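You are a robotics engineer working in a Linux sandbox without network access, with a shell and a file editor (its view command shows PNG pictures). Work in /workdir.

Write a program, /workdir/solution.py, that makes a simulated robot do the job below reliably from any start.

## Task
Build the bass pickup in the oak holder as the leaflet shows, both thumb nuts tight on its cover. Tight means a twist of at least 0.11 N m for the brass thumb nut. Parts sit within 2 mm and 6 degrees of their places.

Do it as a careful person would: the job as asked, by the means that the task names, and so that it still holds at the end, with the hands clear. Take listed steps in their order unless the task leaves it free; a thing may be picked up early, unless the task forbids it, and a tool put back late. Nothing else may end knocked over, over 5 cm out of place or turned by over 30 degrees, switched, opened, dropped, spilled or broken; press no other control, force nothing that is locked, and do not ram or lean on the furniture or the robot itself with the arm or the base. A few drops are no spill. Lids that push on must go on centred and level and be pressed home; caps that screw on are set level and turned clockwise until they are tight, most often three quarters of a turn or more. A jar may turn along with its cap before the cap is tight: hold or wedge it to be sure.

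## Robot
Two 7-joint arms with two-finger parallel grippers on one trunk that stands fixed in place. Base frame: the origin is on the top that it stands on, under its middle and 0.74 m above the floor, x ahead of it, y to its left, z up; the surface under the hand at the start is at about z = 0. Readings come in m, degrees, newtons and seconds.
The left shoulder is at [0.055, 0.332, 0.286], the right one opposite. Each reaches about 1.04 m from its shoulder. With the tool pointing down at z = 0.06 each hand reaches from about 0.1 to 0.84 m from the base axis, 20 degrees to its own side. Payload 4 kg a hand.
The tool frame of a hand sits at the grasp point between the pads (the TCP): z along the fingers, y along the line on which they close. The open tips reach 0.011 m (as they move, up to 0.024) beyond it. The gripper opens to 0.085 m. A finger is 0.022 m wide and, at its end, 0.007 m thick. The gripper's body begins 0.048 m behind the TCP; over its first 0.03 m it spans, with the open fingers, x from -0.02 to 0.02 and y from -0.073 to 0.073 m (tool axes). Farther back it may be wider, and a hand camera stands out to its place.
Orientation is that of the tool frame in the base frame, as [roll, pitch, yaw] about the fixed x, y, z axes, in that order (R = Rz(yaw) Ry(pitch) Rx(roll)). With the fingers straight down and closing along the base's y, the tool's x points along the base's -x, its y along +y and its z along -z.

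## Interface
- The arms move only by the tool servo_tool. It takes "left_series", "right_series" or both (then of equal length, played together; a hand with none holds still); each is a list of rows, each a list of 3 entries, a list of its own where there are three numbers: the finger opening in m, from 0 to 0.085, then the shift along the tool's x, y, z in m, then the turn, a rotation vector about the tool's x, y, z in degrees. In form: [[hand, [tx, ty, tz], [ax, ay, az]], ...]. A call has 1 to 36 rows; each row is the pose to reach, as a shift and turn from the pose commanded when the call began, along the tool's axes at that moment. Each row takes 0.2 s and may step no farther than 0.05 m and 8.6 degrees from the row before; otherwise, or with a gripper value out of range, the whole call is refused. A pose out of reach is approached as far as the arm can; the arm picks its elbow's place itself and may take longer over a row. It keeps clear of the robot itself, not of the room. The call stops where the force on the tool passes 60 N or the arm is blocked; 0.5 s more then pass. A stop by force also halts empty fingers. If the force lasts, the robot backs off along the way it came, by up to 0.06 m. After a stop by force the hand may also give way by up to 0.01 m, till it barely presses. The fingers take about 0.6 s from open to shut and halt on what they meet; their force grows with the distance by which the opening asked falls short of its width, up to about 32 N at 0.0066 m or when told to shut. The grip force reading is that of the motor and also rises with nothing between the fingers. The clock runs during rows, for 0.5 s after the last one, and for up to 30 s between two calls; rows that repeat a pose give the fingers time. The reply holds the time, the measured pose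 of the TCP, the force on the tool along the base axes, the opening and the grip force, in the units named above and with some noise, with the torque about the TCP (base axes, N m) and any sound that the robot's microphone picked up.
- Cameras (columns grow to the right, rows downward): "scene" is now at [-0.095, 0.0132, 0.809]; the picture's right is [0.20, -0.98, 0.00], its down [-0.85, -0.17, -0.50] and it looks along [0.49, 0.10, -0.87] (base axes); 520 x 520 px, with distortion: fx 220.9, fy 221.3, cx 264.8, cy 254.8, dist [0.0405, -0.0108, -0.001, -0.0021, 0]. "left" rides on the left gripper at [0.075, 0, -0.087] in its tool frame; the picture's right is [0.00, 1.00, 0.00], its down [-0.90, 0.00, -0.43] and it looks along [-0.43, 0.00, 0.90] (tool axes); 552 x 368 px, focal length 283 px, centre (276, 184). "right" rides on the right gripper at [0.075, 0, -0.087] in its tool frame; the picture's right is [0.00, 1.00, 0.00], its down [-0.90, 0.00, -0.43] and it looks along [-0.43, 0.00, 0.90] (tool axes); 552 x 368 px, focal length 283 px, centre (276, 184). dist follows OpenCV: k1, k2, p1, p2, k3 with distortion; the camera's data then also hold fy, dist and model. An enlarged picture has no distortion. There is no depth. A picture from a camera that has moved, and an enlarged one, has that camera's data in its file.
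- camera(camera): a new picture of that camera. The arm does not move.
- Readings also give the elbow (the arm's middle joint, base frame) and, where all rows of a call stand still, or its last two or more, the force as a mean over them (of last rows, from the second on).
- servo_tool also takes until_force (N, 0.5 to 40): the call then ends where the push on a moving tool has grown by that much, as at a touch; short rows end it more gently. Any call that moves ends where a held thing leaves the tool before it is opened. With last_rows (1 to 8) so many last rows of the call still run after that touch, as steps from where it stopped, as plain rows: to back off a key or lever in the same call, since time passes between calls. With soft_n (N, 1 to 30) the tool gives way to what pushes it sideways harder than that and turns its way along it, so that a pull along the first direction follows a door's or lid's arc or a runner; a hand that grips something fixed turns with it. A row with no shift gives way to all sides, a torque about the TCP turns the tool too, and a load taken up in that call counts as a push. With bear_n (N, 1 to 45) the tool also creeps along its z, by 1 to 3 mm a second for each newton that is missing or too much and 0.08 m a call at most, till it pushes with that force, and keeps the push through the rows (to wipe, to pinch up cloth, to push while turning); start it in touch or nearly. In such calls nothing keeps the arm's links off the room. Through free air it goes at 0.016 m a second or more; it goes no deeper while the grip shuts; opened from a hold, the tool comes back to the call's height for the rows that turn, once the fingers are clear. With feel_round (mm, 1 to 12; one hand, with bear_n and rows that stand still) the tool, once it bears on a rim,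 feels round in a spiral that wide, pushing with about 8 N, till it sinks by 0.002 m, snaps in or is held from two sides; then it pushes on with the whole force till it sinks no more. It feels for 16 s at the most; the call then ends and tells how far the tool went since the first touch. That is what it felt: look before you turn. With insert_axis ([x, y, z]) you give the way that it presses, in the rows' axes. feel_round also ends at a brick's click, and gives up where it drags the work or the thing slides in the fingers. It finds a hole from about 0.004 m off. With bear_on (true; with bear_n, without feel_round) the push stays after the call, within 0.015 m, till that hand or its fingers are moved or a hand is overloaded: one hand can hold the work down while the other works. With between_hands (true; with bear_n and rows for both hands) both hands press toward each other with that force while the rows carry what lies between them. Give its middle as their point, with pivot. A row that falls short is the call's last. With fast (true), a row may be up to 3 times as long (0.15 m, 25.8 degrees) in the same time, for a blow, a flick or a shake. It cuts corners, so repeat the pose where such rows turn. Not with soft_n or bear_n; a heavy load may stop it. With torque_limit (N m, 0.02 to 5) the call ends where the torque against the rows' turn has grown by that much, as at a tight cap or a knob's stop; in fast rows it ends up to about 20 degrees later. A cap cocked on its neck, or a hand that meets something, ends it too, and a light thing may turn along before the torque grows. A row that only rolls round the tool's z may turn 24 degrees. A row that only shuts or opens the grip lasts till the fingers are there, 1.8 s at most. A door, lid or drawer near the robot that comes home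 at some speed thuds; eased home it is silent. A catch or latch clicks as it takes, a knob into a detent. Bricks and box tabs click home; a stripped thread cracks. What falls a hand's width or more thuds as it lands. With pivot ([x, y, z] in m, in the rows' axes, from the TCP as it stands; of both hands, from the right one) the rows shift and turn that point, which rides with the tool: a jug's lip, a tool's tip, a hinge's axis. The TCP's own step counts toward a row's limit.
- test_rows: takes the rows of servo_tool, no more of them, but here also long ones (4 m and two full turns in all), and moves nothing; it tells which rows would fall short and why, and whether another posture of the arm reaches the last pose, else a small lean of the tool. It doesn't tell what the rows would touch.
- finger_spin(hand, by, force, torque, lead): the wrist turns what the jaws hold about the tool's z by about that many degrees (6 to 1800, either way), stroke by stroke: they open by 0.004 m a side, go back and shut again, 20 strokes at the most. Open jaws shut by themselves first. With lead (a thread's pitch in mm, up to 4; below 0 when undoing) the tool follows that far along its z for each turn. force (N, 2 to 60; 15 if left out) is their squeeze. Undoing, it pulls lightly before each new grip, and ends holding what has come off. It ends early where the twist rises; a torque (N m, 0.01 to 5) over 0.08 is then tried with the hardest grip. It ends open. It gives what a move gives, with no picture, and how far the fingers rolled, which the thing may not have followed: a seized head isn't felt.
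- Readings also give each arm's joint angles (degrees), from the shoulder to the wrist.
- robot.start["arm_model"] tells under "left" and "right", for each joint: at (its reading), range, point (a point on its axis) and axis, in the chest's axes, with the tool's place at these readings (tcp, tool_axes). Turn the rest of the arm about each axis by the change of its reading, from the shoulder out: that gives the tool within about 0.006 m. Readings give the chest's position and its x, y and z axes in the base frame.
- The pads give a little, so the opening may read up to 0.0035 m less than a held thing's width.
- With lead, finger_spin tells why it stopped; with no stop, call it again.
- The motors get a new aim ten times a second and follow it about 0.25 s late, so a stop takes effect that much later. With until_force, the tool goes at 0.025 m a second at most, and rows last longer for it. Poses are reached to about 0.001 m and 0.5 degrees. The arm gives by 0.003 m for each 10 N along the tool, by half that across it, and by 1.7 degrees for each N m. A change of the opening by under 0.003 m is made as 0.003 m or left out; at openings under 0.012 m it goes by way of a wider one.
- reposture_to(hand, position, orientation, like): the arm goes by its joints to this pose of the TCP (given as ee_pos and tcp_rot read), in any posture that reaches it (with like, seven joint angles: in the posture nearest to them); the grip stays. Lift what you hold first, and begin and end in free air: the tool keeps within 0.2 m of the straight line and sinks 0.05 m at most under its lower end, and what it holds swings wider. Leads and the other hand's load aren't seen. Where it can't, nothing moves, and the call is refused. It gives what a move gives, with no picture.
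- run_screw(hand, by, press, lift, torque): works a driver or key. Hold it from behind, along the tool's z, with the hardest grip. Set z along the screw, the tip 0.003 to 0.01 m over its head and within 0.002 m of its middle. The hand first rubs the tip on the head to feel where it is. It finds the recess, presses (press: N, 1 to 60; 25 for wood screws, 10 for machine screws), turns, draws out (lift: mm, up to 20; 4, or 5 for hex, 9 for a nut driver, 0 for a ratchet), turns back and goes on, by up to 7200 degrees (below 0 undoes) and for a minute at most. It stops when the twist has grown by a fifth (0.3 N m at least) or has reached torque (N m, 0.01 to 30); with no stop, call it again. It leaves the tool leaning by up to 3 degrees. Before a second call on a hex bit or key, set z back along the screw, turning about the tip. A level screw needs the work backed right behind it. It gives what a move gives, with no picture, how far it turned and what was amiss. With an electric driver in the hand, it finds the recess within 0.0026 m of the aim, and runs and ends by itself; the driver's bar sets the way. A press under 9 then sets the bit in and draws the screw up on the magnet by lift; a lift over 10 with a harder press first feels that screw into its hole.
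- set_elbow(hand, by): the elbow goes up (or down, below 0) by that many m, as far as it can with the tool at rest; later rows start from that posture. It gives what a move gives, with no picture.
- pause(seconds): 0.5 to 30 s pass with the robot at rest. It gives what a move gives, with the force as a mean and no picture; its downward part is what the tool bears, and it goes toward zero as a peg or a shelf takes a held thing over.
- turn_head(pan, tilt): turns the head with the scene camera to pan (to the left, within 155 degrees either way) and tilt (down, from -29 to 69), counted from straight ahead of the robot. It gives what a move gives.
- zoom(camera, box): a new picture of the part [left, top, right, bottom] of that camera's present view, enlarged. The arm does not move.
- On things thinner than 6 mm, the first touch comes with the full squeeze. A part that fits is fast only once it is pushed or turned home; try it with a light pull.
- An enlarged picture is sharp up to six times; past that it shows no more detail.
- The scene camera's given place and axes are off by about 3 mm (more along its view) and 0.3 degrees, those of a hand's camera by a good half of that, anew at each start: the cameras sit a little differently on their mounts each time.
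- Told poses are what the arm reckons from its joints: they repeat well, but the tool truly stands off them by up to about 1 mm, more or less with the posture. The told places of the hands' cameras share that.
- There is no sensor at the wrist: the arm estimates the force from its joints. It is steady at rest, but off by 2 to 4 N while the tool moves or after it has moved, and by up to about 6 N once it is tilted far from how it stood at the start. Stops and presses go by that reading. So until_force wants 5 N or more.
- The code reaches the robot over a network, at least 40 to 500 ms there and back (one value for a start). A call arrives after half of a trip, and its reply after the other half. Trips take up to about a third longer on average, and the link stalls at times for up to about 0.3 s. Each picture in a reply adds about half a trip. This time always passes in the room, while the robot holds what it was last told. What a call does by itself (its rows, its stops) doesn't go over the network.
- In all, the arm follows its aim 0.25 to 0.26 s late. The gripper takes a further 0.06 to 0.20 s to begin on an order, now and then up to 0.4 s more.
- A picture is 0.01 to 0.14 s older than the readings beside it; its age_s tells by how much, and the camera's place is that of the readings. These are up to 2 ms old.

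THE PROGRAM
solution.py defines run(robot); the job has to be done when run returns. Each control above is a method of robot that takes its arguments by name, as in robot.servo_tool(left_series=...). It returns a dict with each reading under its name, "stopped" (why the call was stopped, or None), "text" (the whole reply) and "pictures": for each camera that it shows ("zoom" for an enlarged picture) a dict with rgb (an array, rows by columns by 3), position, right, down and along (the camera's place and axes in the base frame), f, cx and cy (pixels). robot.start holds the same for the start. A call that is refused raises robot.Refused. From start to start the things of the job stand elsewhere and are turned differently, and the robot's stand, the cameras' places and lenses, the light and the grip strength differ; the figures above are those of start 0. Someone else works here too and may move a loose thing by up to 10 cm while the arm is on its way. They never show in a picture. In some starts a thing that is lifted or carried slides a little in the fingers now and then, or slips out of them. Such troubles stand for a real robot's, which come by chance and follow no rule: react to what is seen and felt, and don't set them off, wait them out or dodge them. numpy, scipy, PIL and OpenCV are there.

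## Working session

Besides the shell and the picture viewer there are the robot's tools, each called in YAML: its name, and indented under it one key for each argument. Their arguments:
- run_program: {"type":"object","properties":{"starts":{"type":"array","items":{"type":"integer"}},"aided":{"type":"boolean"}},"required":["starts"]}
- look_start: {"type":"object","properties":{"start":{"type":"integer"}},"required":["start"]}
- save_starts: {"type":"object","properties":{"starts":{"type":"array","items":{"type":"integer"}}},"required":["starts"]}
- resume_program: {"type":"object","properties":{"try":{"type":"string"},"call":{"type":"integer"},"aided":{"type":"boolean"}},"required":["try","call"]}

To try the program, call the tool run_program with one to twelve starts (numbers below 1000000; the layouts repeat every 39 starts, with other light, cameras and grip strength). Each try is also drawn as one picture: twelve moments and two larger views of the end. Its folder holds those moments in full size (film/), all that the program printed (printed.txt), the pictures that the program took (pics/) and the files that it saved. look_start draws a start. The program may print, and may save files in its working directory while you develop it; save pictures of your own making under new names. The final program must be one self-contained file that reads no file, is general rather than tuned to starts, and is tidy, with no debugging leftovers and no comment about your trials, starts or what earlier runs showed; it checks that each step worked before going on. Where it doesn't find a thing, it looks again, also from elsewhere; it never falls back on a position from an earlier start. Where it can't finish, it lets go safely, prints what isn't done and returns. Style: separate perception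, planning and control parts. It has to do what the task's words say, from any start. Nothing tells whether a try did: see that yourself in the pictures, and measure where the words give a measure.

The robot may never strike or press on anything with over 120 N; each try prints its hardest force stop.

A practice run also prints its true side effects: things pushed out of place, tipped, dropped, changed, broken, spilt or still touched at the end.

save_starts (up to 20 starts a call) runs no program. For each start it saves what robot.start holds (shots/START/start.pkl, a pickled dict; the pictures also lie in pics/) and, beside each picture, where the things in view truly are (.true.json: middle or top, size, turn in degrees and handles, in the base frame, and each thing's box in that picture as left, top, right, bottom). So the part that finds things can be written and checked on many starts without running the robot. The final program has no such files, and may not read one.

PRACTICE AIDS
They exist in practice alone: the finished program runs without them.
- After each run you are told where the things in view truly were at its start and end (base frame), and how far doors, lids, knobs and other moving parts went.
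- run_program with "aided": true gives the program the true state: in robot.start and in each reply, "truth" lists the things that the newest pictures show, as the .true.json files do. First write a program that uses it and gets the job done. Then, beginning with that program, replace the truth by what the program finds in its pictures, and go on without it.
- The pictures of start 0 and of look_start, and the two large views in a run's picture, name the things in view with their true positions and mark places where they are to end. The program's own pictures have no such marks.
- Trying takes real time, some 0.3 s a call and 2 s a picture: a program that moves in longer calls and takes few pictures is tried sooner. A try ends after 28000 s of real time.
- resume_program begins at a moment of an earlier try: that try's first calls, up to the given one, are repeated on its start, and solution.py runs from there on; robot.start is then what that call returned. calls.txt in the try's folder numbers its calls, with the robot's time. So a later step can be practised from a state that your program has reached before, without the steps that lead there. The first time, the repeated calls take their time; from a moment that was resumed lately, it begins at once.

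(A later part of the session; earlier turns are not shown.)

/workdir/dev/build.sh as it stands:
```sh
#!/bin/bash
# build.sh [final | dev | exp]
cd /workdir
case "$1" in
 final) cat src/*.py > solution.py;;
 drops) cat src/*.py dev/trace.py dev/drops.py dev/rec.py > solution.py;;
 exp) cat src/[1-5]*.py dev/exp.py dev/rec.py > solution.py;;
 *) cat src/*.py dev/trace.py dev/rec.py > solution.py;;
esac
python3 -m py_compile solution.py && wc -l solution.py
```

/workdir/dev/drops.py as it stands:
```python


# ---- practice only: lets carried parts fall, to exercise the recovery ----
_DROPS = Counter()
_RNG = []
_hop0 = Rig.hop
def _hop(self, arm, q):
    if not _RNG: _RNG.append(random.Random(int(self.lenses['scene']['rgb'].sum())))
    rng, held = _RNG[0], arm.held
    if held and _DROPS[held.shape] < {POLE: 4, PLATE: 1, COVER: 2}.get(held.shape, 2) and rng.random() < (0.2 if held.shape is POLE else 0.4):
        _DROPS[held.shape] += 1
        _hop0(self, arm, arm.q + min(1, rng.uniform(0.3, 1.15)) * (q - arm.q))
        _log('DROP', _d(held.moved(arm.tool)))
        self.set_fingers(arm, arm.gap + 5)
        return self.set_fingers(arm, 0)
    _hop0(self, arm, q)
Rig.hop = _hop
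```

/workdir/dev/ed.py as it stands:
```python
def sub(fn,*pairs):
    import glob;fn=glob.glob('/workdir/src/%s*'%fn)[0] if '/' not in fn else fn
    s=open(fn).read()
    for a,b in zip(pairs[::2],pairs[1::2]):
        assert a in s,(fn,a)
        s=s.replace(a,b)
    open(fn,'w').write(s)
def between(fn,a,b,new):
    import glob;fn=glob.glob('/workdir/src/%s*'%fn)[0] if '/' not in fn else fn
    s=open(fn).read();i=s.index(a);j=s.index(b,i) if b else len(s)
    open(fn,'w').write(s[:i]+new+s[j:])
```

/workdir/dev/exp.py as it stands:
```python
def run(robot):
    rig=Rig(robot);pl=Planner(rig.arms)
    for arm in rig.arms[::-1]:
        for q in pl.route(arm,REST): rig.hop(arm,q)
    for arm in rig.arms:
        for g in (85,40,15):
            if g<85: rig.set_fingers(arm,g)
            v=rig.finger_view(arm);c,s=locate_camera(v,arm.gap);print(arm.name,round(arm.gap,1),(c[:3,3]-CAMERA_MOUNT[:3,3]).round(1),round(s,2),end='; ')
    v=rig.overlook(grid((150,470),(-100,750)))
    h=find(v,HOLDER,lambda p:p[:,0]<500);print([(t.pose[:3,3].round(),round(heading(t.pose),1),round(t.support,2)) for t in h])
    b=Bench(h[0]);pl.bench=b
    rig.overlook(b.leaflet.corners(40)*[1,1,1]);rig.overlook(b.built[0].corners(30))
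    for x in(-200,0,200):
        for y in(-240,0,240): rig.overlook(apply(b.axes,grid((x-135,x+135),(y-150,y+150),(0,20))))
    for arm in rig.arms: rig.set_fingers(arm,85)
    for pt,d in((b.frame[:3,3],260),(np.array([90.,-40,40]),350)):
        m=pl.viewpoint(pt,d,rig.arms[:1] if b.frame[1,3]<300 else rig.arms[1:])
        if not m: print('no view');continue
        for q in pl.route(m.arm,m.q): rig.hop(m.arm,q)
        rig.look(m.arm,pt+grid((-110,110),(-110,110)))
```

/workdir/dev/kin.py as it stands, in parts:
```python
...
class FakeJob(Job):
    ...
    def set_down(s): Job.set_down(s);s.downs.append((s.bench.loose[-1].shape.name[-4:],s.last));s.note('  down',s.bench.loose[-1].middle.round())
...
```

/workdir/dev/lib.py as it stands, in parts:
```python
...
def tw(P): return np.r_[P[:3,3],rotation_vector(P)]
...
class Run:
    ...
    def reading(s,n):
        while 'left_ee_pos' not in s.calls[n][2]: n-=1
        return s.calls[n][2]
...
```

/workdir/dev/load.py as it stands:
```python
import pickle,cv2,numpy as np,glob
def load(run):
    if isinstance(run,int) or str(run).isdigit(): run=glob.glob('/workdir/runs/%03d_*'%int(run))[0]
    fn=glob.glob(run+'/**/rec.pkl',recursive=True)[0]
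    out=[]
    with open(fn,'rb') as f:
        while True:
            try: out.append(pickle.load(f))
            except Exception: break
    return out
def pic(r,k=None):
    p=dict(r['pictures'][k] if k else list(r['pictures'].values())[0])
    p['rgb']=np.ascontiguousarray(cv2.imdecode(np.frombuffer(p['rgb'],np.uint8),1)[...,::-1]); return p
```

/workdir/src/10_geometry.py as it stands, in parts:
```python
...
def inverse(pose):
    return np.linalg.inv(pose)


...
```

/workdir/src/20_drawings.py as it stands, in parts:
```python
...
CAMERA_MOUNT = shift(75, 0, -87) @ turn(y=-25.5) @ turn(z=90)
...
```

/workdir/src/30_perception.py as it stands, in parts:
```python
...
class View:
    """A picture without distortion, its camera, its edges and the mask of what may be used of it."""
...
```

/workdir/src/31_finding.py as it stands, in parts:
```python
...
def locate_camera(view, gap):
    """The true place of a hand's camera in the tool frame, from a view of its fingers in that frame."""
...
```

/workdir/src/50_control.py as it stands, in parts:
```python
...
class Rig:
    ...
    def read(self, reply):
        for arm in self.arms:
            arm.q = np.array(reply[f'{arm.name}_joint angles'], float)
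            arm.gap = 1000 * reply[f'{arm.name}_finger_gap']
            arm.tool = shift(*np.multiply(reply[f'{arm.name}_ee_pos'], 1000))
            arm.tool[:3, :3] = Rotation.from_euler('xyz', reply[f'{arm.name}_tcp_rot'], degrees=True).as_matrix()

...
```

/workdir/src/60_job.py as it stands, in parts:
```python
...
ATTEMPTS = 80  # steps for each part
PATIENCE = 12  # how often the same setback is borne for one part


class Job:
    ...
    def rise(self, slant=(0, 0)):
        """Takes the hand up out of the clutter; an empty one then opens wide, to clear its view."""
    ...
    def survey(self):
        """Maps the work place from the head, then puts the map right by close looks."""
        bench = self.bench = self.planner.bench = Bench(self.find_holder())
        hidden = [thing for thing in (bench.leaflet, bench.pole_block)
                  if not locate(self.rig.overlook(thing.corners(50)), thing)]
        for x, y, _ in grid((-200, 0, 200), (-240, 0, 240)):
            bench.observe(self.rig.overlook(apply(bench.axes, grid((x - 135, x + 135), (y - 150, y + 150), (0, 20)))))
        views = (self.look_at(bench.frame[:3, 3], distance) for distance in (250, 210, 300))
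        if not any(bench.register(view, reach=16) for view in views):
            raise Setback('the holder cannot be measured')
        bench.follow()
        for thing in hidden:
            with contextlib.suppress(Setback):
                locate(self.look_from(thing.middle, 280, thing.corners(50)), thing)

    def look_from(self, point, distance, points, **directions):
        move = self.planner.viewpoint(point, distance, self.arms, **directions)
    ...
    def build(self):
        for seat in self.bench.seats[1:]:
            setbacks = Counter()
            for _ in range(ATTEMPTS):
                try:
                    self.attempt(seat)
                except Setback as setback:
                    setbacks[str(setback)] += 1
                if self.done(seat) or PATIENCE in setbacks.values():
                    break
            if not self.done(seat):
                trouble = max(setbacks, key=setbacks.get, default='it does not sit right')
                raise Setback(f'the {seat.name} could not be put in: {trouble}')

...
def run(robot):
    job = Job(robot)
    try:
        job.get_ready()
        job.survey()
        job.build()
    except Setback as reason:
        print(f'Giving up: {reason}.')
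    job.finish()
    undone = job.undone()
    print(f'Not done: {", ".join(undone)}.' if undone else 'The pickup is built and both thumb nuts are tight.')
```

```bash
cd /workdir && export OMP_NUM_THREADS=1 OPENBLAS_NUM_THREADS=1 && cat src/31_finding.py
```

```text
# ======================================================================================
# Perception: finding things, and keeping track of the bench
# ======================================================================================

# Least and greatest brightness, warmth (red over blue) and redness (red over green), against the bench.
TINTS = {HOLDER: [((-1.2, 0.35, 0.14), (0.3, 0.9, 0.36))],
         PLATE: [((-1.7, 0.25, 0.2), (0.3, 1.2, 0.8))],
         COVER: [((-3.0, -0.2, -0.1), (-0.3, 0.1, 0.08))],
         COIL: [((-0.6, 0.1, -0.02), (0.9, 0.42, 0.14)), ((-0.9, 0.8, 0.36), (0.6, 1.3, 0.65))],  # bobbin and wire
         MAGNET: [((-1.5, -0.3, -0.1), (0.1, -0.03, 0.04))],
         NUT: [((-1.2, 0.72, 0.08), (0.8, 1.8, 0.33)),
               ((0.1, 0.45, 0.0), (1.5, 0.9, 0.12)), ((-1.6, 1.3, 0.2), (0.0, 2.0, 0.46))],  # its gleam and its shade
         POLE: [((-0.75, -0.25, -0.12), (2.5, 0.25, 0.12))]}
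SURE = 0.42  # the support from which a thing counts as seen
PLAIN = 0.6  # the support from which no other explanation is sought


def resting(shape, rotation):
    """The pose of a shape that is turned so and then set on the ground, with its middle over the origin."""
    thing = Thing(shape, rotation)
    return shift(*-thing.middle[:2], -thing.bottom) @ rotation


def attitudes(shape):
    """The ways in which a thing rests on a level surface, the usual one first. The plate may lean on its studs."""
    turns = {HOLDER: [], PLATE: [(129, 0)], MAGNET: [(90, 0)], COIL: [(90, 0)], POLE: [(0, 90)],
             COVER: [(90, 0), (0, 180)], NUT: [(0, 90), (0, 180)]}
    return [resting(shape, turn(*angles)) for angles in [(0, 0)] + turns[shape]]


def tinted(view, shape):
    return np.max([cv2.inRange(view.tints, *bounds) for bounds in TINTS[shape]], 0) // 255


def coloured(view, shape, points):
    """Whether the picture has the shape's colour at half of these points."""
    return sample(tinted(view, shape).astype('f4'), view.project(points)[None]).mean() >= 0.5


def top_spots(thing):
    """Points on the top of a thing."""
    shape = thing.shape
    return apply(thing.pose, grid(SIDES, SIDES, [1]) * [0.22 * shape.length, 0.22 * shape.width, shape.height])


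def best_seen(things):
    return max(things, key=lambda thing: thing.support)


def settle(view, thing, reach, turning=0.0, blockers=()):
    """Measures a thing whose place is known to within a reach and a turn."""
    seen = [gleam(view, thing, reach, about(turning, 3))] if thing.shape is POLE and thing.lean > 45 else []
    if not seen or thing.bottom > 1:
        step = max(0.8, reach / 8)
        poses = [thing.tipped(z=angle) for angle in about(turning, np.degrees(3 * step / max(thing.shape.length, 20)))]
        pose = scan(view, thing.shape, poses, grid(about(reach, step), about(reach, step)), step, blockers)
        upright = abs(pose[2, :3]) > 0.7
        spread = np.r_[np.where(upright, 0.2, 5), 5 * upright]
        seen.append(fit(view, thing.shape, pose, spread.clip(2) if thing.askew else spread, 1.5 * step, blockers))
    return best_seen(seen)


def unsettle(view, thing):
    """Measures a thing that may lean on others, starting from a level pose that looks roughly alike."""
    across = thing.pose[:3, 2 if thing.on_edge else 1]
    along = np.cross(across, (0, 0, 1))
    pitches, rolls = (about(36, 12), about(36, 12)) if thing.shape.round else (about(30, 6), about(30, 15))
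    poses = [thing.tipped(*pitch * across + roll * along) for pitch in pitches for roll in rolls]
    pose = scan(view, thing.shape, poses, grid(about(6, 1.5), about(6, 1.5)), 1.5)
    depth = 1.5 if thing.shape.round else 6
    for reach in (3, 1.5):
        thing = fit(view, thing.shape, pose, [depth, depth, depth, 8, 6, 4], reach)
        pose = thing.pose
    return thing


def floors(things):
    """The solids on which a part can come to rest: the bench top and the things that are not round."""
    return solids_of(thing for thing in things if not thing.shape.round) + [layer(0)]


def levels(view, pixel, rise, others):
    """The heights of the surfaces on which a thing whose middle shows near this pixel could rest."""
    solids = [solid for solid in floors(others) if min(solid.half[:2]) > 3]
    tops = np.array([solid.corners()[:, 2].max() for solid in solids])
    places = np.array([view.on_level(pixel, top + rise) for top in tops])
    borne = distances(places - [0, 0, rise], solids).diagonal() < 3
    tops = np.sort(tops[borne & (distances(places, solids).min(-1) > -3)])
    return tops[np.diff(tops, append=FAR) > 2]


def laid(view, shape, attitude, level, pixels):
    """The shape in an attitude and at a level, moved and turned to where it best suits a patch of pixels."""
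    start = Thing(shape, attitude)
    step = np.clip(shape.length / 25, 1.0, 4.0)
    spin = 6 if not shape.round else 12 if start.lean else 180
    angles = range(0, 360 if shape in (PLATE, COVER, NUT) and start.lean else 180, spin)
    places = view.on_level(pixels, level + start.middle[2])
    places = np.unique((places / step).round(), axis=0) * step * [1, 1, 0]
    poses = [shift(*places.mean(0)[:2], level) @ turn(z=angle) @ attitude for angle in angles]
    rough = [gleam(view, Thing(shape, poses[0]), 9, angles)] if shape is POLE and start.lean else []
    if not rough or level > 1:
        rough.append(Thing(shape, scan(view, shape, poses, places - places.mean(0), step)))
    seen = [settle(view, thing, step * (1.5 if shape.round else 2), spin % 180 / 2) for thing in rough]
    return best_seen(seen)


def separation(thing, others):
    """The least distance between a thing and others; it is below zero where they cut into each other."""
    if not others:
        return FAR
    shape, solids = thing.shape, solids_of(others)
    core = min(shape.width, shape.height) / 2 if shape.round else 0
    least = min(distances(thing.outline(), solids).min(), distances(thing.middle, solids).min() - core)
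    if shape is COVER:  # it is hollow
        return least
    return min(least, distances(np.vstack([other.outline() for other in others]), thing.solids).min())


def possible(thing, others):
    """Whether a thing rests on something, and cuts into nothing that is as large, and so as sure, as itself."""
    larger = [other for other in others if other.shape.length >= thing.shape.length]
    if thing.shape.round and not thing.askew:
        borne = distances([*thing.middle[:2], thing.bottom - 1], floors(others)).min() < 1.5
    else:
        borne = thing.bottom < (3 if thing.shape.round else 10) or separation(thing, others) < 4
    return borne and min(separation(thing, larger), thing.bottom) > (-6 if thing.askew else -3)


def credit(view, thing, others):
    """The support of a thing, less for an unlikely way of resting; none for a wrong colour or an impossible place."""
    shape = thing.shape
    if shape.round:
        spots = [thing.middle + 0.3 * shape.width * grid(SIDES, SIDES, SIDES)]
        spots += [top_spots(thing)] if thing.lean < 3 else []
        if not all(coloured(view, shape, points) for points in spots):
            return 0.0
    if not possible(thing, others):
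        return 0.0
    overturned = thing.lean > 3 or thing.upside_down
    propped = thing.askew and not thing.on_studs or thing.bottom > 2
    return thing.support - 0.06 * overturned - propped * (0.05 if separation(thing, others) < 3 else 0.3)


def explain(view, shape, pixels, others, thorough):
    """The most credible thing of a shape at a patch of pixels, and its credit."""
    def best(things):
        credits = [(thing, credit(view, thing, others)) for thing in things]
        return max(credits, key=lambda pair: pair[1], default=(None, 0))

    def at_rest(ways):
        return [laid(view, shape, attitude, level, pixels) for attitude in ways
                for level in levels(view, pixels.mean(0), Thing(shape, attitude).middle[2], others)]

    plain = at_rest(attitudes(shape)) if shape.round else [laid(view, shape, np.eye(4), 0, pixels)]
    if not thorough or best(plain)[1] > PLAIN:
        return best(plain)
    if shape.round:
        starts = [thing for thing in plain if thing.bottom > 10 and thing.support > 0.28]
        starts = sorted(starts, key=lambda thing: -thing.support)[:3]
    else:
        plain += at_rest(attitudes(shape)[1:])
        starts = [laid(view, shape, np.eye(4), level, pixels) for level in (8, 20, 32, 44)] + plain[1:]
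    return best(plain + [unsettle(view, thing) for thing in starts])


def patches(view, shape, free):
    """Patches of pixels that have the colour and roughly the size of the shape, the plainest first."""
    scale = view.bench_scale()
    alike = tinted(view, shape) * view.usable
    for _ in range(KIT.get(shape, 1) + 8):
        likeness = blurred(alike * free, 0.22 * min(shape.width, 30) * scale)
        if likeness.max() < 0.5:
            return
        labels, _ = ndimage.label(likeness > 0.3)
        patch = labels == labels.flat[likeness.argmax()]
        before = free.sum()
        if 0.25 < patch.sum() / scale ** 2 / (shape.length * shape.width) < 15:
            yield np.argwhere(patch)[:, ::-1] + 0.5
        if free.sum() == before:
            alike[patch] = 0


def blobs(view, shape, free):
    """Discs of pixels round small spots that are lighter or darker than all round them, the plainest first.
    A steel part mirrors the bench; it shows only by its top, its gleam or its shadow."""
    scale = view.bench_scale()
    smooth = blurred(view.tints[..., 0], 3.2 * scale)
    xx, yy, xy = (cv2.Sobel(smooth, -1, *orders) for orders in ((2, 0), (0, 2), (1, 1)))
    marked = (abs(xx + yy) - np.hypot(xx - yy, 2 * xy)) * (3.2 * scale) ** 2 / 8
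    peaks = (marked == ndimage.maximum_filter(marked, int(10 * scale))) & (marked > 0.008) & (tinted(view, shape) > 0)
    unexplained = blurred(norm(view.field) * view.usable, 4 * scale)
    disc = grid(about(9 * scale, 0.7 * scale), about(9 * scale, 0.7 * scale))[:, :2]
    disc = disc[norm(disc) < 9 * scale]
    for row, column in sorted(np.argwhere(peaks & (unexplained > 0.02)), key=lambda at: -marked[at[0], at[1]])[:60]:
        if free[row, column]:
            yield disc + (column + 0.5, row + 0.5)


def counterpart(view, thing, others):
    """The one of some others, if any, that is the same thing: it has the same place, or shows at the same spot."""
    def distance(other):
        aside = norm(view.project(other.middle) - view.project(thing.middle)) / view.scale(thing.middle)
        return min(norm(other.middle - thing.middle), 1.5 * aside)

    near = [other for other in others if distance(other) < max(8.5, 0.6 * thing.shape.width)]
    return min(near, key=distance, default=None)


def find(view, shape, within, known=(), thorough=False):
    """Things of one shape besides the known ones: likely parts of the picture are tried against its edges.
    A thorough search also allows for things that lean on others."""
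    free = view.beside(solids_of(thing for thing in known if thing.shape is shape))
    found = []
    for pixels in (blobs if shape is POLE else patches)(view, shape, free):
        if within(view.on_level(pixels, shape.height / 2)).mean() > 0.5:
            thing, worth = explain(view, shape, pixels, [*known, *found], thorough)
            if worth > SURE and within(thing.middle[None])[0] and not counterpart(view, thing, found):
                found.append(thing)
                view.mask_edges(thing)
                free &= view.beside(thing.solids)
    return found


def locate(view, thing):
    """Moves a fixed thing from its place in the drawing to where it shows; tells whether it does."""
    seen = settle(view, thing, thing.shape.length / 6, 6)
    if seen.support > 0.25:
        thing.pose, thing.support = seen.pose, seen.support
    return seen.support > 0.25


def locate_camera(view, gap):
    """The true place of a hand's camera in the tool frame, from a view of its fingers in that frame."""
    pads = Shape('rubber', finger_pads(gap, 1.5))
    pose = scan(view, pads, [np.eye(4)], grid(about(6, 0.75), about(6, 0.75), about(7.5, 0.75)), 0.75)
    starts = [shift(*nudge) @ pose for nudge in grid(about(1, 1), about(1, 1), about(1, 1))]
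    seen = best_seen(fit(view, pads, start, [3, 3, 3, 0.03, 0.03, 0.1], 0.8) for start in starts)
    return inverse(seen.pose) @ view.pose, seen.support


def measure_held(view, tool, held):
    """The held thing in the tool frame, measured afresh; it may have slid or tipped between the pads."""
    spread = [3, 0.5, 0.7, 0.4, 2, 0.4]
    seen = fit(view, held.shape, tool @ held.pose, spread, 1.5)
    if seen.support < SURE:
        poses = [held.moved(tool).tipped(*angle * tool[:3, 1]) for angle in about(32, 4)]
        slides = grid(about(9, 0.75), zs=about(4, 2)) @ tool[:3, :3].T
        slid = fit(view, held.shape, scan(view, held.shape, poses, slides, 0.75), [3, 0.5, 2, 0.4, 3, 0.4], 1.5)
        seen = slid if slid.support > seen.support + 0.08 else seen
    return seen.moved(inverse(tool))


class Bench:
    """What is known of the work place, of the loose parts and of the pickup so far."""

    def __init__(self, holder):
        self.anchor = levelled(holder.pose) @ turn(z=180 * (heading(holder.pose) < 0))  # it is screwed down here
        self.frame = self.anchor  # where it seems to be from the hand's present place
        self.seats = leaflet_steps()
        self.pole_block = Thing(POLE_BLOCK, self.axes @ POLE_BLOCK_PLACE)
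        self.leaflet = Thing(LEAFLET, self.axes @ LEAFLET_PLACE)
        self.loose = []
        self.failures = []  # the places at which a part could not be taken
        self.cells = apply(self.axes, grid(np.arange(-320, 300, 20), np.arange(-360, 360, 20), [8]))
        self.doubt = self.within(self.cells) * 1.0  # how likely each cell is to hold a part that is not known

    @property
    def axes(self):
        """The frame of the work place: at the holder, x away from the robot and y to its left."""
        return self.anchor @ turn(z=-90)

    @property
    def built(self):
        return [Thing(seat.shape, self.frame @ seat.pose) for seat in self.seats if seat.pose is not None]

    @property
    def things(self):
        return self.built + [self.pole_block] + self.loose

    @property
    def fixtures(self):
        """The tall things that the arms must keep away from."""
        around = [solid.moved(self.axes) for solid in WALLS + NEXT_PLACE]
        return around + [LEAFLET_STAND.moved(self.leaflet.pose)] + HEAD_POST + ROOM

    @property
    def strays(self):
        """The loose parts that lie on or over the holder."""
        over = block((-86, 86), (-34, 34), (15, FAR)).moved(self.frame)
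        return [thing for thing in self.loose
                if distances(thing.outline(), [over]).min() < 0 and self.troubles(thing) < 6]

    def troubles(self, thing):
        return sum(norm(place - thing.middle) < 12 for place in self.failures)

    def target(self, seat):
        return self.frame @ seat.host.pose @ seat.place

    def within(self, points):
        """Which points lie over the part of the bench where parts can be."""
        points = points * [1, 1, 0] + [0, 0, 3]
        inside = (distances(points, [WORK_AREA.moved(self.axes)])[:, 0] < 0) & (points[:, 0] > -40)
        return inside & (distances(points, self.fixtures).min(1) > -8) & (distances(points, ARM_FEET).min(1) > 2)

    def follow(self):
        """Anchors the holder where it was last measured, and moves all that the head saw along with it."""
        move = shift(*(self.frame - self.anchor)[:2, 3])
        self.anchor = levelled(self.frame)
        self.cells = apply(move, self.cells)
        for thing in [self.pole_block, self.leaflet] + self.loose:
            thing.pose = move @ thing.pose

    def suspect(self, point):
        """A part has gone from here."""
        self.doubt += 3 * self.within(self.cells) * np.exp(-norm((self.cells - point)[:, :2]) / 70)

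    def forget(self, thing):
        """A part could not be taken; it has to be found afresh."""
        self.failures.append(thing.middle)
        if thing in self.loose:
            self.loose.remove(thing)

    def likeliest(self):
        """The place at which a look is most likely to turn up a part that is not known."""
        nearness = np.exp(-(norm(self.cells[:, None] - self.cells) / 80) ** 2)
        best = (nearness @ self.doubt).argmax()
        self.doubt *= 1 - 0.7 * nearness[best]
        return self.cells[best]

    def observe(self, view):
        """Brings the loose parts up to date with a view."""
        view.usable &= view.beside([LEAFLET_STAND.moved(self.leaflet.pose), POST_STEM] + POST_FOOT)
        self.doubt[view.shows(self.cells)] *= 0.15
        expected = [thing for thing in self.loose if view.shows(thing.corners(3)).all()]
        pickup = joined(self.built, self.frame)
        known, blockers = self.built + [self.pole_block], solids_of(self.strays)
        for thing in (pickup, self.pole_block):
            seen = settle(view, thing, 5, 0, blockers) if view.shows(thing.outline()).any() else thing
            view.mask_edges(seen if seen.support > 0.15 else thing, blockers)
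        view.usable &= view.beside([screw.moved(self.frame) for screw in SCREWS])
        for shape, count in KIT.items():
            if sum(thing.shape is shape for thing in known) < count:
                known += self.observe_shape(view, shape, known, expected)

    def observe_shape(self, view, shape, known, expected):
        """Updates the loose parts of one shape, and gives them."""
        before = [thing for thing in self.loose if thing.shape is shape]
        elsewhere = [thing for thing in before if thing not in expected]
        thorough = len(elsewhere) + sum(thing.shape is shape for thing in known) < KIT[shape]
        later = [thing for thing in self.loose if thing not in known and thing.shape is not shape]
        again = {thing: settle(view, thing, 6, 4 if not shape.round else 15 if thing.lean > 45 else 0)
                 for thing in before if view.shows(thing.outline()).any()}
        fresh, confirmed = find(view, shape, self.within, known + later, thorough), []
        for thing in sorted(before, key=lambda thing: thing.bottom):
            seen, rival = again.get(thing), counterpart(view, thing, fresh)
            if rival:
                fresh.remove(rival)
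                alike = rival.pose[:3, 2] @ thing.pose[:3, 2] >= 0.7
                if not seen or rival.support > seen.support + (-0.05 if alike else 0.12):
                    seen = rival
            if seen and seen is not rival:
                view.mask_edges(seen if seen.support > 0.15 else thing)
            if (seen and seen.support > (0.8 * SURE if thing in expected else thing.support)
                    and possible(seen, known) and not counterpart(view, seen, confirmed)):
                thing.pose, thing.support = seen.pose, seen.support
                confirmed.append(thing)
            elif thing in expected or not possible(thing, known):
                self.loose.remove(thing)
                self.suspect(thing.middle)
        self.loose += fresh
        return [thing for thing in self.loose if thing.shape is shape]

    def register(self, view, blockers=(), reach=4.0):
        """Measures the pickup from where the hand is now, which takes up the arm's own error there."""
        pickup = joined(self.built, self.frame).shape
        rough = settle(view, Thing(pickup, self.anchor), reach, reach / 5, blockers)
        seen = fit(view, pickup, rough.pose, [2, 2, 1, 0.05, 0.05, 0.5], 1.0, blockers, least=0.15)
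        if seen.support > 0.3:
            self.frame = seen.pose
        return seen.support > 0.3

    def remeasure(self, view, seat):
        """Measures where a seated part lies within its play."""
        others = solids_of(Thing(other.shape, self.frame @ other.pose)
                           for other in self.seats if other.pose is not None and other is not seat)
        seen = fit(view, seat.shape, self.target(seat), [0.3, 0.3, 0, 0, 0, 0.2], 1.0, others, least=0.3)
        if seen.support > 0.25:
            seat.pose = inverse(self.frame) @ seen.pose

    def inspect(self, view, seat):
        """The part at a seat, measured with freedom to sit high or askew, and whether it shows where it should."""
        shape, expected, blockers = seat.shape, Thing(seat.shape, self.target(seat)), solids_of(self.built)
        for thing in self.built if shape.round else ():
            view.mask_edges(thing, expected.solids)
        pose = scan(view, shape, [expected.pose], grid(zs=np.arange(-4, seat.entry + 2, 0.5)), 1.0, blockers)
        if shape.round:
            seen = fit(view, shape, pose, [0.3, 0.3, 3, 0.5, 0.5, 0], 1.0, blockers, least=0.4)
            seen.support *= coloured(view, shape, top_spots(seen))
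            return seen, seen.support > 0.3 and -3 < seen.middle[2] - expected.middle[2] < 1.6
        seen = fit(view, shape, pose, [1.5, 1.5, 1, 1, 2, 1.5], 2.0, blockers, least=0.4)
        home = fit(view, shape, expected.pose, [0.4, 0.4, 0.3, 0.2, 0.2, 0.3], 0.8, blockers, least=0.4)
        seen = home if home.support > 0.92 * seen.support else seen
        seen.support *= shape is PLATE or not coloured(view, PLATE, top_spots(seen))
        errors = (view.project(seen.corners()) - view.project(expected.corners())) / view.scale(expected.middle)
        upward = unit(view.project(expected.middle + [0, 0, 1]) - view.project(expected.middle))
        return seen, seen.support > 0.3 and abs(errors @ upward).max() < 1.6 and norm(errors).max() < 3

    def accept(self, view, seat):
        seat.pose = seat.host.pose @ seat.place
        self.remeasure(view, seat)
```

```bash
cd /workdir && export OMP_NUM_THREADS=1 OPENBLAS_NUM_THREADS=1 && cat > /tmp/cam.py <<'EOF'
exec(open('/workdir/dev/lib.py').read())
import glob
for d in sorted(glob.glob('runs/035_start*')):
    R=Run(d);out=[]
    for n in sorted(R.calls)[:14]:
        name,kw,r=R.calls[n]
        if name=='zoom' and kw['camera']!='scene':
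            gap=1000*R.reading(n)[kw['camera']+'_finger_gap'];t0=time.process_time()
            cam,s=locate_camera(View(pic(r),CAMERA_MOUNT),gap)
            out.append('%d %s s%.2f %s d%s %.1fs'%(n,kw['camera'][0],s,tw(inverse(CAMERA_MOUNT)@cam),tw(inverse(R.cam[kw['camera']])@cam).round(1).__abs__().max(),time.process_time()-t0))
            if len(out)==2: break
    print(d[-8:],' | '.join(out))
EOF
python3 /tmp/cam.py
```

```text
_start39 4 l s0.65 [ 1.1  1.3 -1.2 -0.  -0.   0.1] d1.3 0.1s | 5 l s0.66 [ 1.1  1.3 -1.2 -0.  -0.   0.1] d1.3 0.1s
_start44 4 l s0.69 [-1.1  1.9 -1.4 -0.   0.  -0.1] d0.0 0.1s | 8 r s0.79 [-0.3 -0.6 -0.5 -0.  -0.   0.1] d0.0 0.1s
_start49 5 l s0.64 [ 0.7  2.2  0.8  0.  -0.   0.1] d0.0 0.1s | 9 r s0.79 [-0.8  0.3 -0.8 -0.  -0.   0. ] d0.0 0.1s
_start56 4 l s0.71 [ 1.   1.9  0.3 -0.   0.  -0. ] d0.0 0.1s | 9 r s0.80 [ 2.3  1.2  0.7 -0.   0.  -0. ] d0.0 0.1s
_start60 7 l s0.68 [ 0.7  1.1  2.3  0.  -0.   0. ] d0.0 0.1s | 12 r s0.76 [ 0.4 -0.7 -1.4  0.  -0.  -0. ] d0.0 0.1s
_start70 3 l s0.64 [ 0.7  1.  -1.8  0.  -0.   0. ] d0.0 0.1s | 8 r s0.84 [-0.   1.2  0.4  0.   0.  -0. ] d0.0 0.1s
_start71 4 l s0.62 [-0.5  0.5  0.  -0.   0.  -0. ] d0.0 0.1s | 8 r s0.75 [-0.1  0.2 -1.2  0.   0.  -0. ] d0.0 0.1s
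_start72 4 l s0.68 [ 0.8  1.1 -1.6  0.  -0.   0. ] d0.0 0.1s | 8 r s0.77 [-1.   0.8  2.4 -0.   0.  -0. ] d0.0 0.1s
_start73 4 l s0.81 [-1.9  0.3  2.4 -0.   0.  -0. ] d0.0 0.1s | 8 r s0.76 [ 0.7  1.8 -1.   0.  -0.   0. ] d0.0 0.1s
_start74 4 l s0.68 [-0.6  0.4 -0.5  0.   0.  -0. ] d0.0 0.1s | 8 r s0.78 [ 0.8 -0.4 -0.8 -0.   0.  -0.1] d0.0 0.1s
_start75 5 l s0.74 [ 0.1  0.   0.2 -0.   0.  -0. ] d0.0 0.1s | 9 r s0.80 [ 0.8 -1.1 -1.8 -0.   0.  -0. ] d0.0 0.1s
_start77 4 l s0.65 [ 0.6 -0.8 -1.8  0.  -0.   0. ] d0.0 0.1s | 8 r s0.79 [-0.5 -1.  -2.  -0.  -0.   0. ] d0.0 0.1s
```

```bash
cd /workdir && export OMP_NUM_THREADS=1 OPENBLAS_NUM_THREADS=1 && python3 - <<'EOF'
exec(open('/workdir/dev/ed.py').read())
sub('60',"""PATIENCE = 12  # how often the same setback is borne for one part
""","""PATIENCE = 12  # how often the same setback is borne for one part
MISHAPS = (Setback, ValueError, cv2.error)  # a measurement that breaks down on a poor picture is a setback too
""",
"""                except Setback as setback:
                    setbacks[str(setback)] += 1""","""                except MISHAPS as setback:
                    setbacks[str(setback)] += 1""",
"""    except Setback as reason:""","""    except MISHAPS as reason:""",
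"""        with contextlib.suppress(Setback):
            if arm.held:
                self.rise()
                self.set_down()""","""        with contextlib.suppress(*MISHAPS):
            if arm.held:
                self.rise()
                self.set_down()""")
EOF
cat dev/trace.py; dev/build.sh dev; time python3 dev/kin.py 0:39 2>&1 | cut -c1-170
```

```text
# ---- development trace (not part of the final program) ----
_LOG = open('log.txt', 'w')
_T0 = [0]
def _log(*a):
    import time
    print('%4d %5.1f' % (REC.n, time.process_time()), *a, file=_LOG, flush=True)
def _tw(P): return np.r_[P[:3, 3], rotation_vector(P)].round(1).tolist()
def _d(x):
    if isinstance(x, Thing): return '%s@%s h%.0f up%.2f s%.2f' % (x.shape.name, x.middle.round(1).tolist(), heading(x.pose), x.pose[2, 2], x.support)
    if isinstance(x, Move): return 'Move(%s %s tilt%.0f yaw%.0f gap%.0f c%.1f%s)' % (x.arm and x.arm.name, x.tool[:3, 3].round(1).tolist(), np.degrees(np.arcsin(x.tool[2, 0])), heading(x.tool), x.gap, x.cost, '' if x.stroke is None else ' stroke %s' % x.stroke[:2].round())
    if isinstance(x, (Seat, Shape, Arm)): return x.name
    if isinstance(x, (list, tuple)): return '[' + ', '.join(_d(y) for y in x[:3]) + ']'
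    if isinstance(x, np.ndarray): return str(_tw(x) if x.shape == (4, 4) else x.round(1).tolist()) if x.size <= 16 else ''
    if isinstance(x, View): return 'view'
    return '%.2f' % x if isinstance(x, float) else str(x)
def _wrap(cls, name, after=None, before=None):
    fn = getattr(cls, name)
    def w(self, *a, **k):
        state = before(self, *a) if before else None
        try: r = fn(self, *a, **k)
        except Setback as e:
            if name == 'attempt': _log('!! SETBACK', a[0].name, e); _SB.append('%d %s' % (REC.n, e))
            raise
        _log(name, after(self, r, state, *a) if after else _d(a) + ' -> ' + _d(r))
        return r
    setattr(cls, name, w)
_SB = []
def _snap(self, *a):
    b = self.bench
    REC.note('state', seat=a[0].name, blob=_dump(self))
def _dump(job):
    b = job.bench
    return dict(frame=b.frame, seats=[s.pose for s in b.seats], block=b.pole_block.pose, leaflet=b.leaflet.pose, cells=b.cells, doubt=b.doubt,
                loose=[(t.shape.name, t.pose, t.support) for t in b.loose], arm=job.arm.name, tight=[s.name for s in job.tight],
                arms={a.name: (a.camera, a.asked_gap, a.aim, a.held and (a.held.shape.name, a.held.pose)) for a in job.rig.arms})
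_wrap(Job, 'attempt', lambda s, r, st, seat: '== ' + seat.name + (' done' if seat.pose is not None else ' open'), _snap)
_wrap(Job, 'survey', lambda s, r, st: str(_tw(s.bench.frame)) + ' leaflet %.2f block %.2f ' % (s.bench.leaflet.support, s.bench.pole_block.support) + str({k.name: sum(t.shape is k for t in s.bench.loose) for k in KIT}))
_wrap(Planner, 'fetching', lambda s, r, st, *a: _d(r))
_wrap(Planner, 'setting_down', lambda s, r, st, *a: _d(r))
_wrap(Job, 'drag'); _wrap(Job, 'look_at'); _wrap(Job, 'bring')
_wrap(Rig, 'lower', lambda s, r, st, arm, goal: '%.1f err %s z %.1f' % (r, (arm.tool - goal)[:2, 3].round(1), arm.tool[2, 3]))
_wrap(Job, 'insert', lambda s, r, st, seat, m: '%s %s' % (seat.name, r))
_wrap(Rig, 'spin', lambda s, r, st, arm, *a: '%s %s %s' % (r[:60], arm.tool[:3, 3].round(1), arm.q.round()))
_wrap(Planner, 'screwing', lambda s, r, st, *a: _d(r) + str(r and r.q.round()))
_wrap(Bench, 'register', lambda s, r, st, *a: 's%.2f d=%s' % (_LAST[0], _tw(inverse(st) @ s.frame)), lambda s, *a: s.frame)
_wrap(Bench, 'remeasure', lambda s, r, st, v, seat: '%s off=%s' % (seat.name, _tw(inverse(seat.host.pose @ seat.place) @ seat.pose) if seat.host else ''))
_wrap(Bench, 'observe', lambda s, r, st, v: 'gone %s new %s' % ([_d(t) for t in st if t not in s.loose], [_d(t) for t in s.loose if t not in st]), lambda s, v: list(s.loose))
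_wrap(Bench, 'inspect', lambda s, r, st, v, seat: '%s %s s%.2f' % (r[1], _tw(inverse(s.target(seat)) @ r[0].pose), r[0].support))
_LAST = [None, None]
_fit = fit
def fit(view, shape, *a, **k):
    r = _fit(view, shape, *a, **k)
    import sys
    f = sys._getframe(1)
    if f.f_code.co_name == 'inspect': _LAST[1] = '%s s%.2f' % (_tw(inverse(f.f_locals['expected'].pose) @ r.pose), r.support)
    if f.f_code.co_name == 'register': _LAST[0] = r.support
    if f.f_code.co_name in ('inspect', 'register', 'measure_held'): REC.note('fit', by=f.f_code.co_name, camera=view.pose, shape=shape.name, pose=r.pose, support=r.support)
    return r
_mh = measure_held
def measure_held(view, tool, held):
    r = _mh(view, tool, held)
    _log('held', _tw(inverse(held.pose) @ r.pose), 's%.2f' % r.support)
    return r
_run0 = run
def run(robot):
    _run0(robot)
    print('setbacks: %d' % len(_SB))
2394 solution.py
1 77 cpu 15 move 157 sb 0 downs 1   
0 77 cpu 16 move 150 sb 0 downs 1   
2 77 cpu 14 move 128 sb 0 downs 1   
3 177 cpu 16 move 128 sb 0 downs 0   
5 77 cpu 19 move 125 sb 0 downs 2   
4 477 cpu 25 move 112 sb 0 downs 2   
6 177 cpu 20 move 142 sb 0 downs 1   
7 277 cpu 21 move 158 sb 0 downs 3   
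8 477 cpu 16 move 108 sb 0 downs 0   
9 77 cpu 15 move 115 sb 0 downs 0   
10 77 cpu 16 move 107 sb 0 downs 0   
11 277 cpu 20 move 147 sb 0 downs 1   
12 277 cpu 24 move 169 sb 0 downs 3   
13 77 cpu 20 move 138 sb 0 downs 1   
14 77 cpu 16 move 115 sb 0 downs 0   
15 77 cpu 16 move 133 sb 0 downs 1   
17 -23 cpu 16 move 129 sb 0 downs 2   
16 77 cpu 18 move 119 sb 0 downs 1   
19 127 cpu 21 move 134 sb 0 downs 2 [('pole', [265.0, 234.0])]  
18 177 cpu 43 move 149 sb 13 downs 3   FAIL [('near pole 5', [275, 369, 10], 90, 0, ' pole cannot be got at')]
21 77 cpu 14 move 122 sb 0 downs 1   
20 227 cpu 47 move 155 sb 0 downs 1 [('coil', [47.0, 442.0])]  
22 77 cpu 14 move 123 sb 0 downs 0   
23 277 cpu 19 move 128 sb 0 downs 0   
25 77 cpu 20 move 136 sb 0 downs 2   
26 277 cpu 15 move 134 sb 0 downs 0   
24 77 cpu 52 move 123 sb 25 downs 1   FAIL [('near pole 4', [336, 451, 10], 106, 0, ' pole cannot be got at'), ('near pole 5', [263, 226, 10], 23, 0, ' pole cannot be got
28 77 cpu 12 move 109 sb 0 downs 0   
27 577 cpu 16 move 113 sb 0 downs 2   
29 277 cpu 15 move 149 sb 0 downs 1   
30 77 cpu 15 move 119 sb 0 downs 0   
31 77 cpu 12 move 113 sb 0 downs 0   
32 177 cpu 15 move 103 sb 0 downs 0 [('coil', [356.0, 510.0])]  
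33 277 cpu 18 move 131 sb 0 downs 2   
34 77 cpu 14 move 151 sb 0 downs 0   
35 177 cpu 15 move 151 sb 0 downs 0   
36 77 cpu 14 move 115 sb 0 downs 0   
37 177 cpu 13 move 138 sb 0 downs 0   
38 177 cpu 15 move 127 sb 0 downs 1   
real	6m16.192s
user	11m8.952s
sys	1m12.745s
```

```bash
cd /workdir && export OMP_NUM_THREADS=1 OPENBLAS_NUM_THREADS=1 && sed -n 60,80p dev/kin.py; (SRC=dev/src_034 python3 dev/kin.py 18 2>&1 | cut -c1-250) & (V=1 python3 dev/kin.py 18 2>&1 | tail -32 | cut -c1-200); wait; python3 - <<'EOF'
import pickle
LAY=pickle.load(open('/workdir/dev/layouts.pkl','rb'))
for k in (18,24):
    h,P=LAY[k];print(h)
    for n,c,y,t in P: print('  ',n,[round(v) for v in c],round(y),round(t))
EOF
```

```text
            except Setback: pass
            if J.done(seat): break
        else:
            t=J.arm.held.moved(J.arm.tool) if J.arm.held else max((t for t in B.loose if t.shape is seat.shape),key=B.troubles,default=Thing(NUT,np.eye(4)));J.arm.held=None
            fails.append((seat.name,t.middle.round().astype(int).tolist(),round(heading(t.pose)%180),round(t.lean),J.sb[-1][-22:] if J.sb else ''));seat.pose=seat.host.pose@seat.place;J.tight.add(seat);J.unseen=None
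            if t in B.loose: B.loose.remove(t)
    print(k,int(h[1]),'cpu %.0f move %.0f sb %d downs %d'%(time.process_time()-t0,J.rig.travel,len(J.sb),len(J.downs)),getattr(J,'drags',''),J.downs[:int(os.environ.get('D',0))] or '','FAIL %s'%fails if fails else '',flush=True)
if __name__=='__main__':
    ks=sum((list(range(*map(int,a.split(':')))) if ':' in a else [int(a)] for a in sys.argv[1:]),[])
    mp.Pool(2).map(one,ks,1) if len(ks)>1 else one(ks[0])
18 177 cpu 35 move 149 sb 13 downs 3   FAIL [('near pole 5', [275, 369, 10], 90, 0, ' pole cannot be got at')]
  down [214. -23.   7.]
pick coil [214. -23.   7.] left tilt 0 c2.2
pick pole [417. 250.  10.] left tilt 0 c0.6
pick pole [228.  72.  10.] left tilt 0 c1.9
pick pole [478.  73.  10.] left tilt 0 c1.3
pick pole [335. 366.  10.] left tilt 0 c3.9
pick pole [413. 419.  10.] left tilt 0 c1.9
pick pole [225. 235.  10.] right tilt 0 c1.2
pick pole [157. 271.  10.] right tilt 10 c10.0
pick pole [269. 505.   9.] right tilt 30 c7.2
  down [234. 217.  10.]
pick pole [234. 217.  10.] right tilt 0 c1.2
pick pole [300. 406.  10.] left tilt 30 c10.1
  down [374. 397.  10.]
pick pole [374. 397.  10.] left tilt 0 c3.3
!! the pole cannot be got at
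!! the pole cannot be got at
!! the pole cannot be got at
!! the pole cannot be got at
!! the pole cannot be got at
!! the pole cannot be got at
!! the pole cannot be got at
!! the pole cannot be got at
!! the pole cannot be got at
!! the pole cannot be got at
!! the pole cannot be got at
!! the pole cannot be got at
!! the pole cannot be got at
pick cover [ 415. -116.   12.] left tilt 0 c2.5
pick thumb nut [440.  61.   6.] left tilt 0 c0.7
pick thumb nut [162. 152.   6.] right tilt 0 c1.5
18 177 cpu 37 move 149 sb 13 downs 3   FAIL [('near pole 5', [275, 369, 10], 90, 0, ' pole cannot be got at')]
[334 177]
   base plate [193, -54, 19] 60 0
   magnet [399, 177, 3] -140 0
   coil [79, 458, 7] -148 0
   magnet [333, 68, 3] -101 0
   coil [385, 306, 7] 167 0
   pole [300, 406, 10] 32 0
   pole [413, 419, 10] 157 0
   pole [335, 366, 10] 12 0
   pole [275, 369, 10] -90 0
   pole [157, 271, 10] 150 0
   pole [225, 235, 10] -22 0
   pole [269, 505, 10] 128 0
   pole [228, 72, 10] -29 0
   cover [415, -116, 12] -142 0
   thumb nut [440, 61, 6] -44 0
   thumb nut [162, 152, 6] 138 0
[334  77]
   base plate [211, -28, 19] -169 0
   magnet [429, -175, 3] 149 0
   coil [186, 207, 7] 14 0
   magnet [172, 61, 3] -9 0
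   coil [397, 358, 7] 42 0
   pole [158, 285, 10] 69 0
   pole [120, 154, 10] 154 0
   pole [263, 226, 10] -157 0
   pole [254, 160, 10] 117 0
   pole [265, 131, 10] 20 0
   pole [239, 77, 10] 153 0
   pole [455, 233, 10] -128 0
   pole [336, 451, 10] -74 0
   pole [395, -10, 10] 83 0
   pole [436, 88, 10] 107 0
   cover [239, -147, 12] 2 0
```

```bash
cd /workdir && ls runs | sed 's/_start/ /' | awk '{a[$1]=a[$1]" "$2} END{for(k in a) print k":"a[k]}' | sort | tail -26; ls shots | tr '\n' ' '; ls shots/18 shots/18/pics
```

```text
014: 0 1 3 4
015: 0 1 3 4 5 7
016: 4
017: 1 10 11 12 13 14 15 2 3 6 8 9
018: 0 10 12 17 18 19 2 20 24 29 32 6
019: 10
020: 17
021: 0 1 12 17 18 19 2 20 27 29 4 7
022: 11 12 13 17 18 2 20 3 5 7 8 9
023: 14 15 16 21 22 23 25 26 28 30 6 7
024: 1 10 24 30 31 32 33 34 35 36 37 38
025: 32
026: 31
027: 33
028: 36
029: 33
030: 10
031: 10
032: 33
033: 10
034: 33
035: 39 44 49 56 60 70 71 72 73 74 75 77
036: 74
037: 74
038: 74
039: 74
0 1 10 11 12 13 14 15 16 17 18 19 2 20 21 22 23 24 25 26 27 28 29 3 30 31 32 33 34 35 36 37 38 4 5 6 7 8 9 shots/18:
pics
start.pkl

shots/18/pics:
000_left.json
000_left.png
000_left.true.json
000_right.json
000_right.png
000_right.true.json
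000_scene.json
000_scene.png
000_scene.true.json
```

```bash
cd /workdir && export OMP_NUM_THREADS=1 OPENBLAS_NUM_THREADS=1 && grep -h survey runs/022_start18/log.txt runs/024_start24/log.txt | cut -c1-200; python3 - <<'EOF'
import cv2,numpy as np
ims=[cv2.resize(cv2.imread('/workdir/shots/%d/pics/000_scene.png'%k)[130:400,60:400],None,fx=1.8,fy=1.8,interpolation=cv2.INTER_CUBIC) for k in (18,24)]
cv2.imwrite('/workdir/pics/s0.png',np.hstack(ims))
EOF
tail -2 runs/022_start18/printed.txt runs/024_start24/printed.txt; grep -c . runs/022_start18/log.txt;  grep "275\.\|274\.\|276\." runs/022_start18/log.txt | grep fetching | head -5 | cut -c1-200
```

```text
  29  38.8 survey [283.5, 176.5, 0.7, 0.0, -0.0, 90.0] leaflet 0.89 block 0.33 {'base plate': 1, 'cover': 1, 'coil': 1, 'magnet': 2, 'thumb nut': 2, 'pole': 10}
  25  34.8 survey [333.5, 127.2, 0.8, 0.0, -0.0, 89.8] leaflet 0.76 block 0.48 {'base plate': 1, 'cover': 1, 'coil': 2, 'magnet': 2, 'thumb nut': 2, 'pole': 10}
452
 295 113.4 fetching [pole@[275.5, 368.8, 9.5] h0 up1.00 s0.49, Move(right [275.6, 364.6, 32.9] tilt-10 yaw-90 gap25 c12.7)]
 297 116.7 fetching [pole@[275.8, 369.1, 9.5] h0 up1.00 s0.82, Move(right [275.8, 364.9, 32.9] tilt-10 yaw-90 gap25 c12.1)]tail: option used in invalid context -- 2
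```

View /workdir/pics/s0.png

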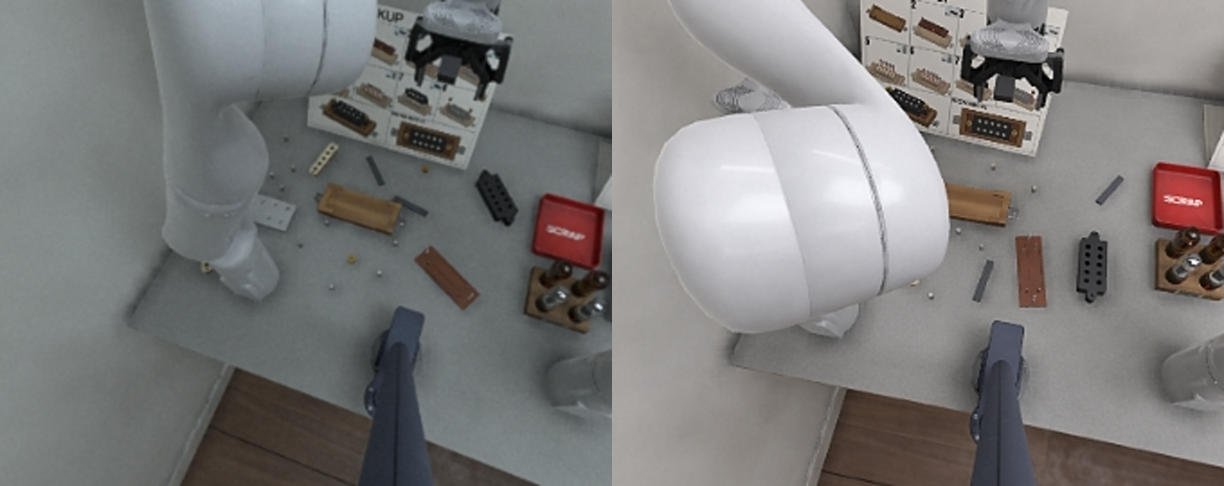

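```bash
cd /workdir && dev/build.sh dev && awk 'length>120' src/*.py
```

```text
2394 solution.py
```

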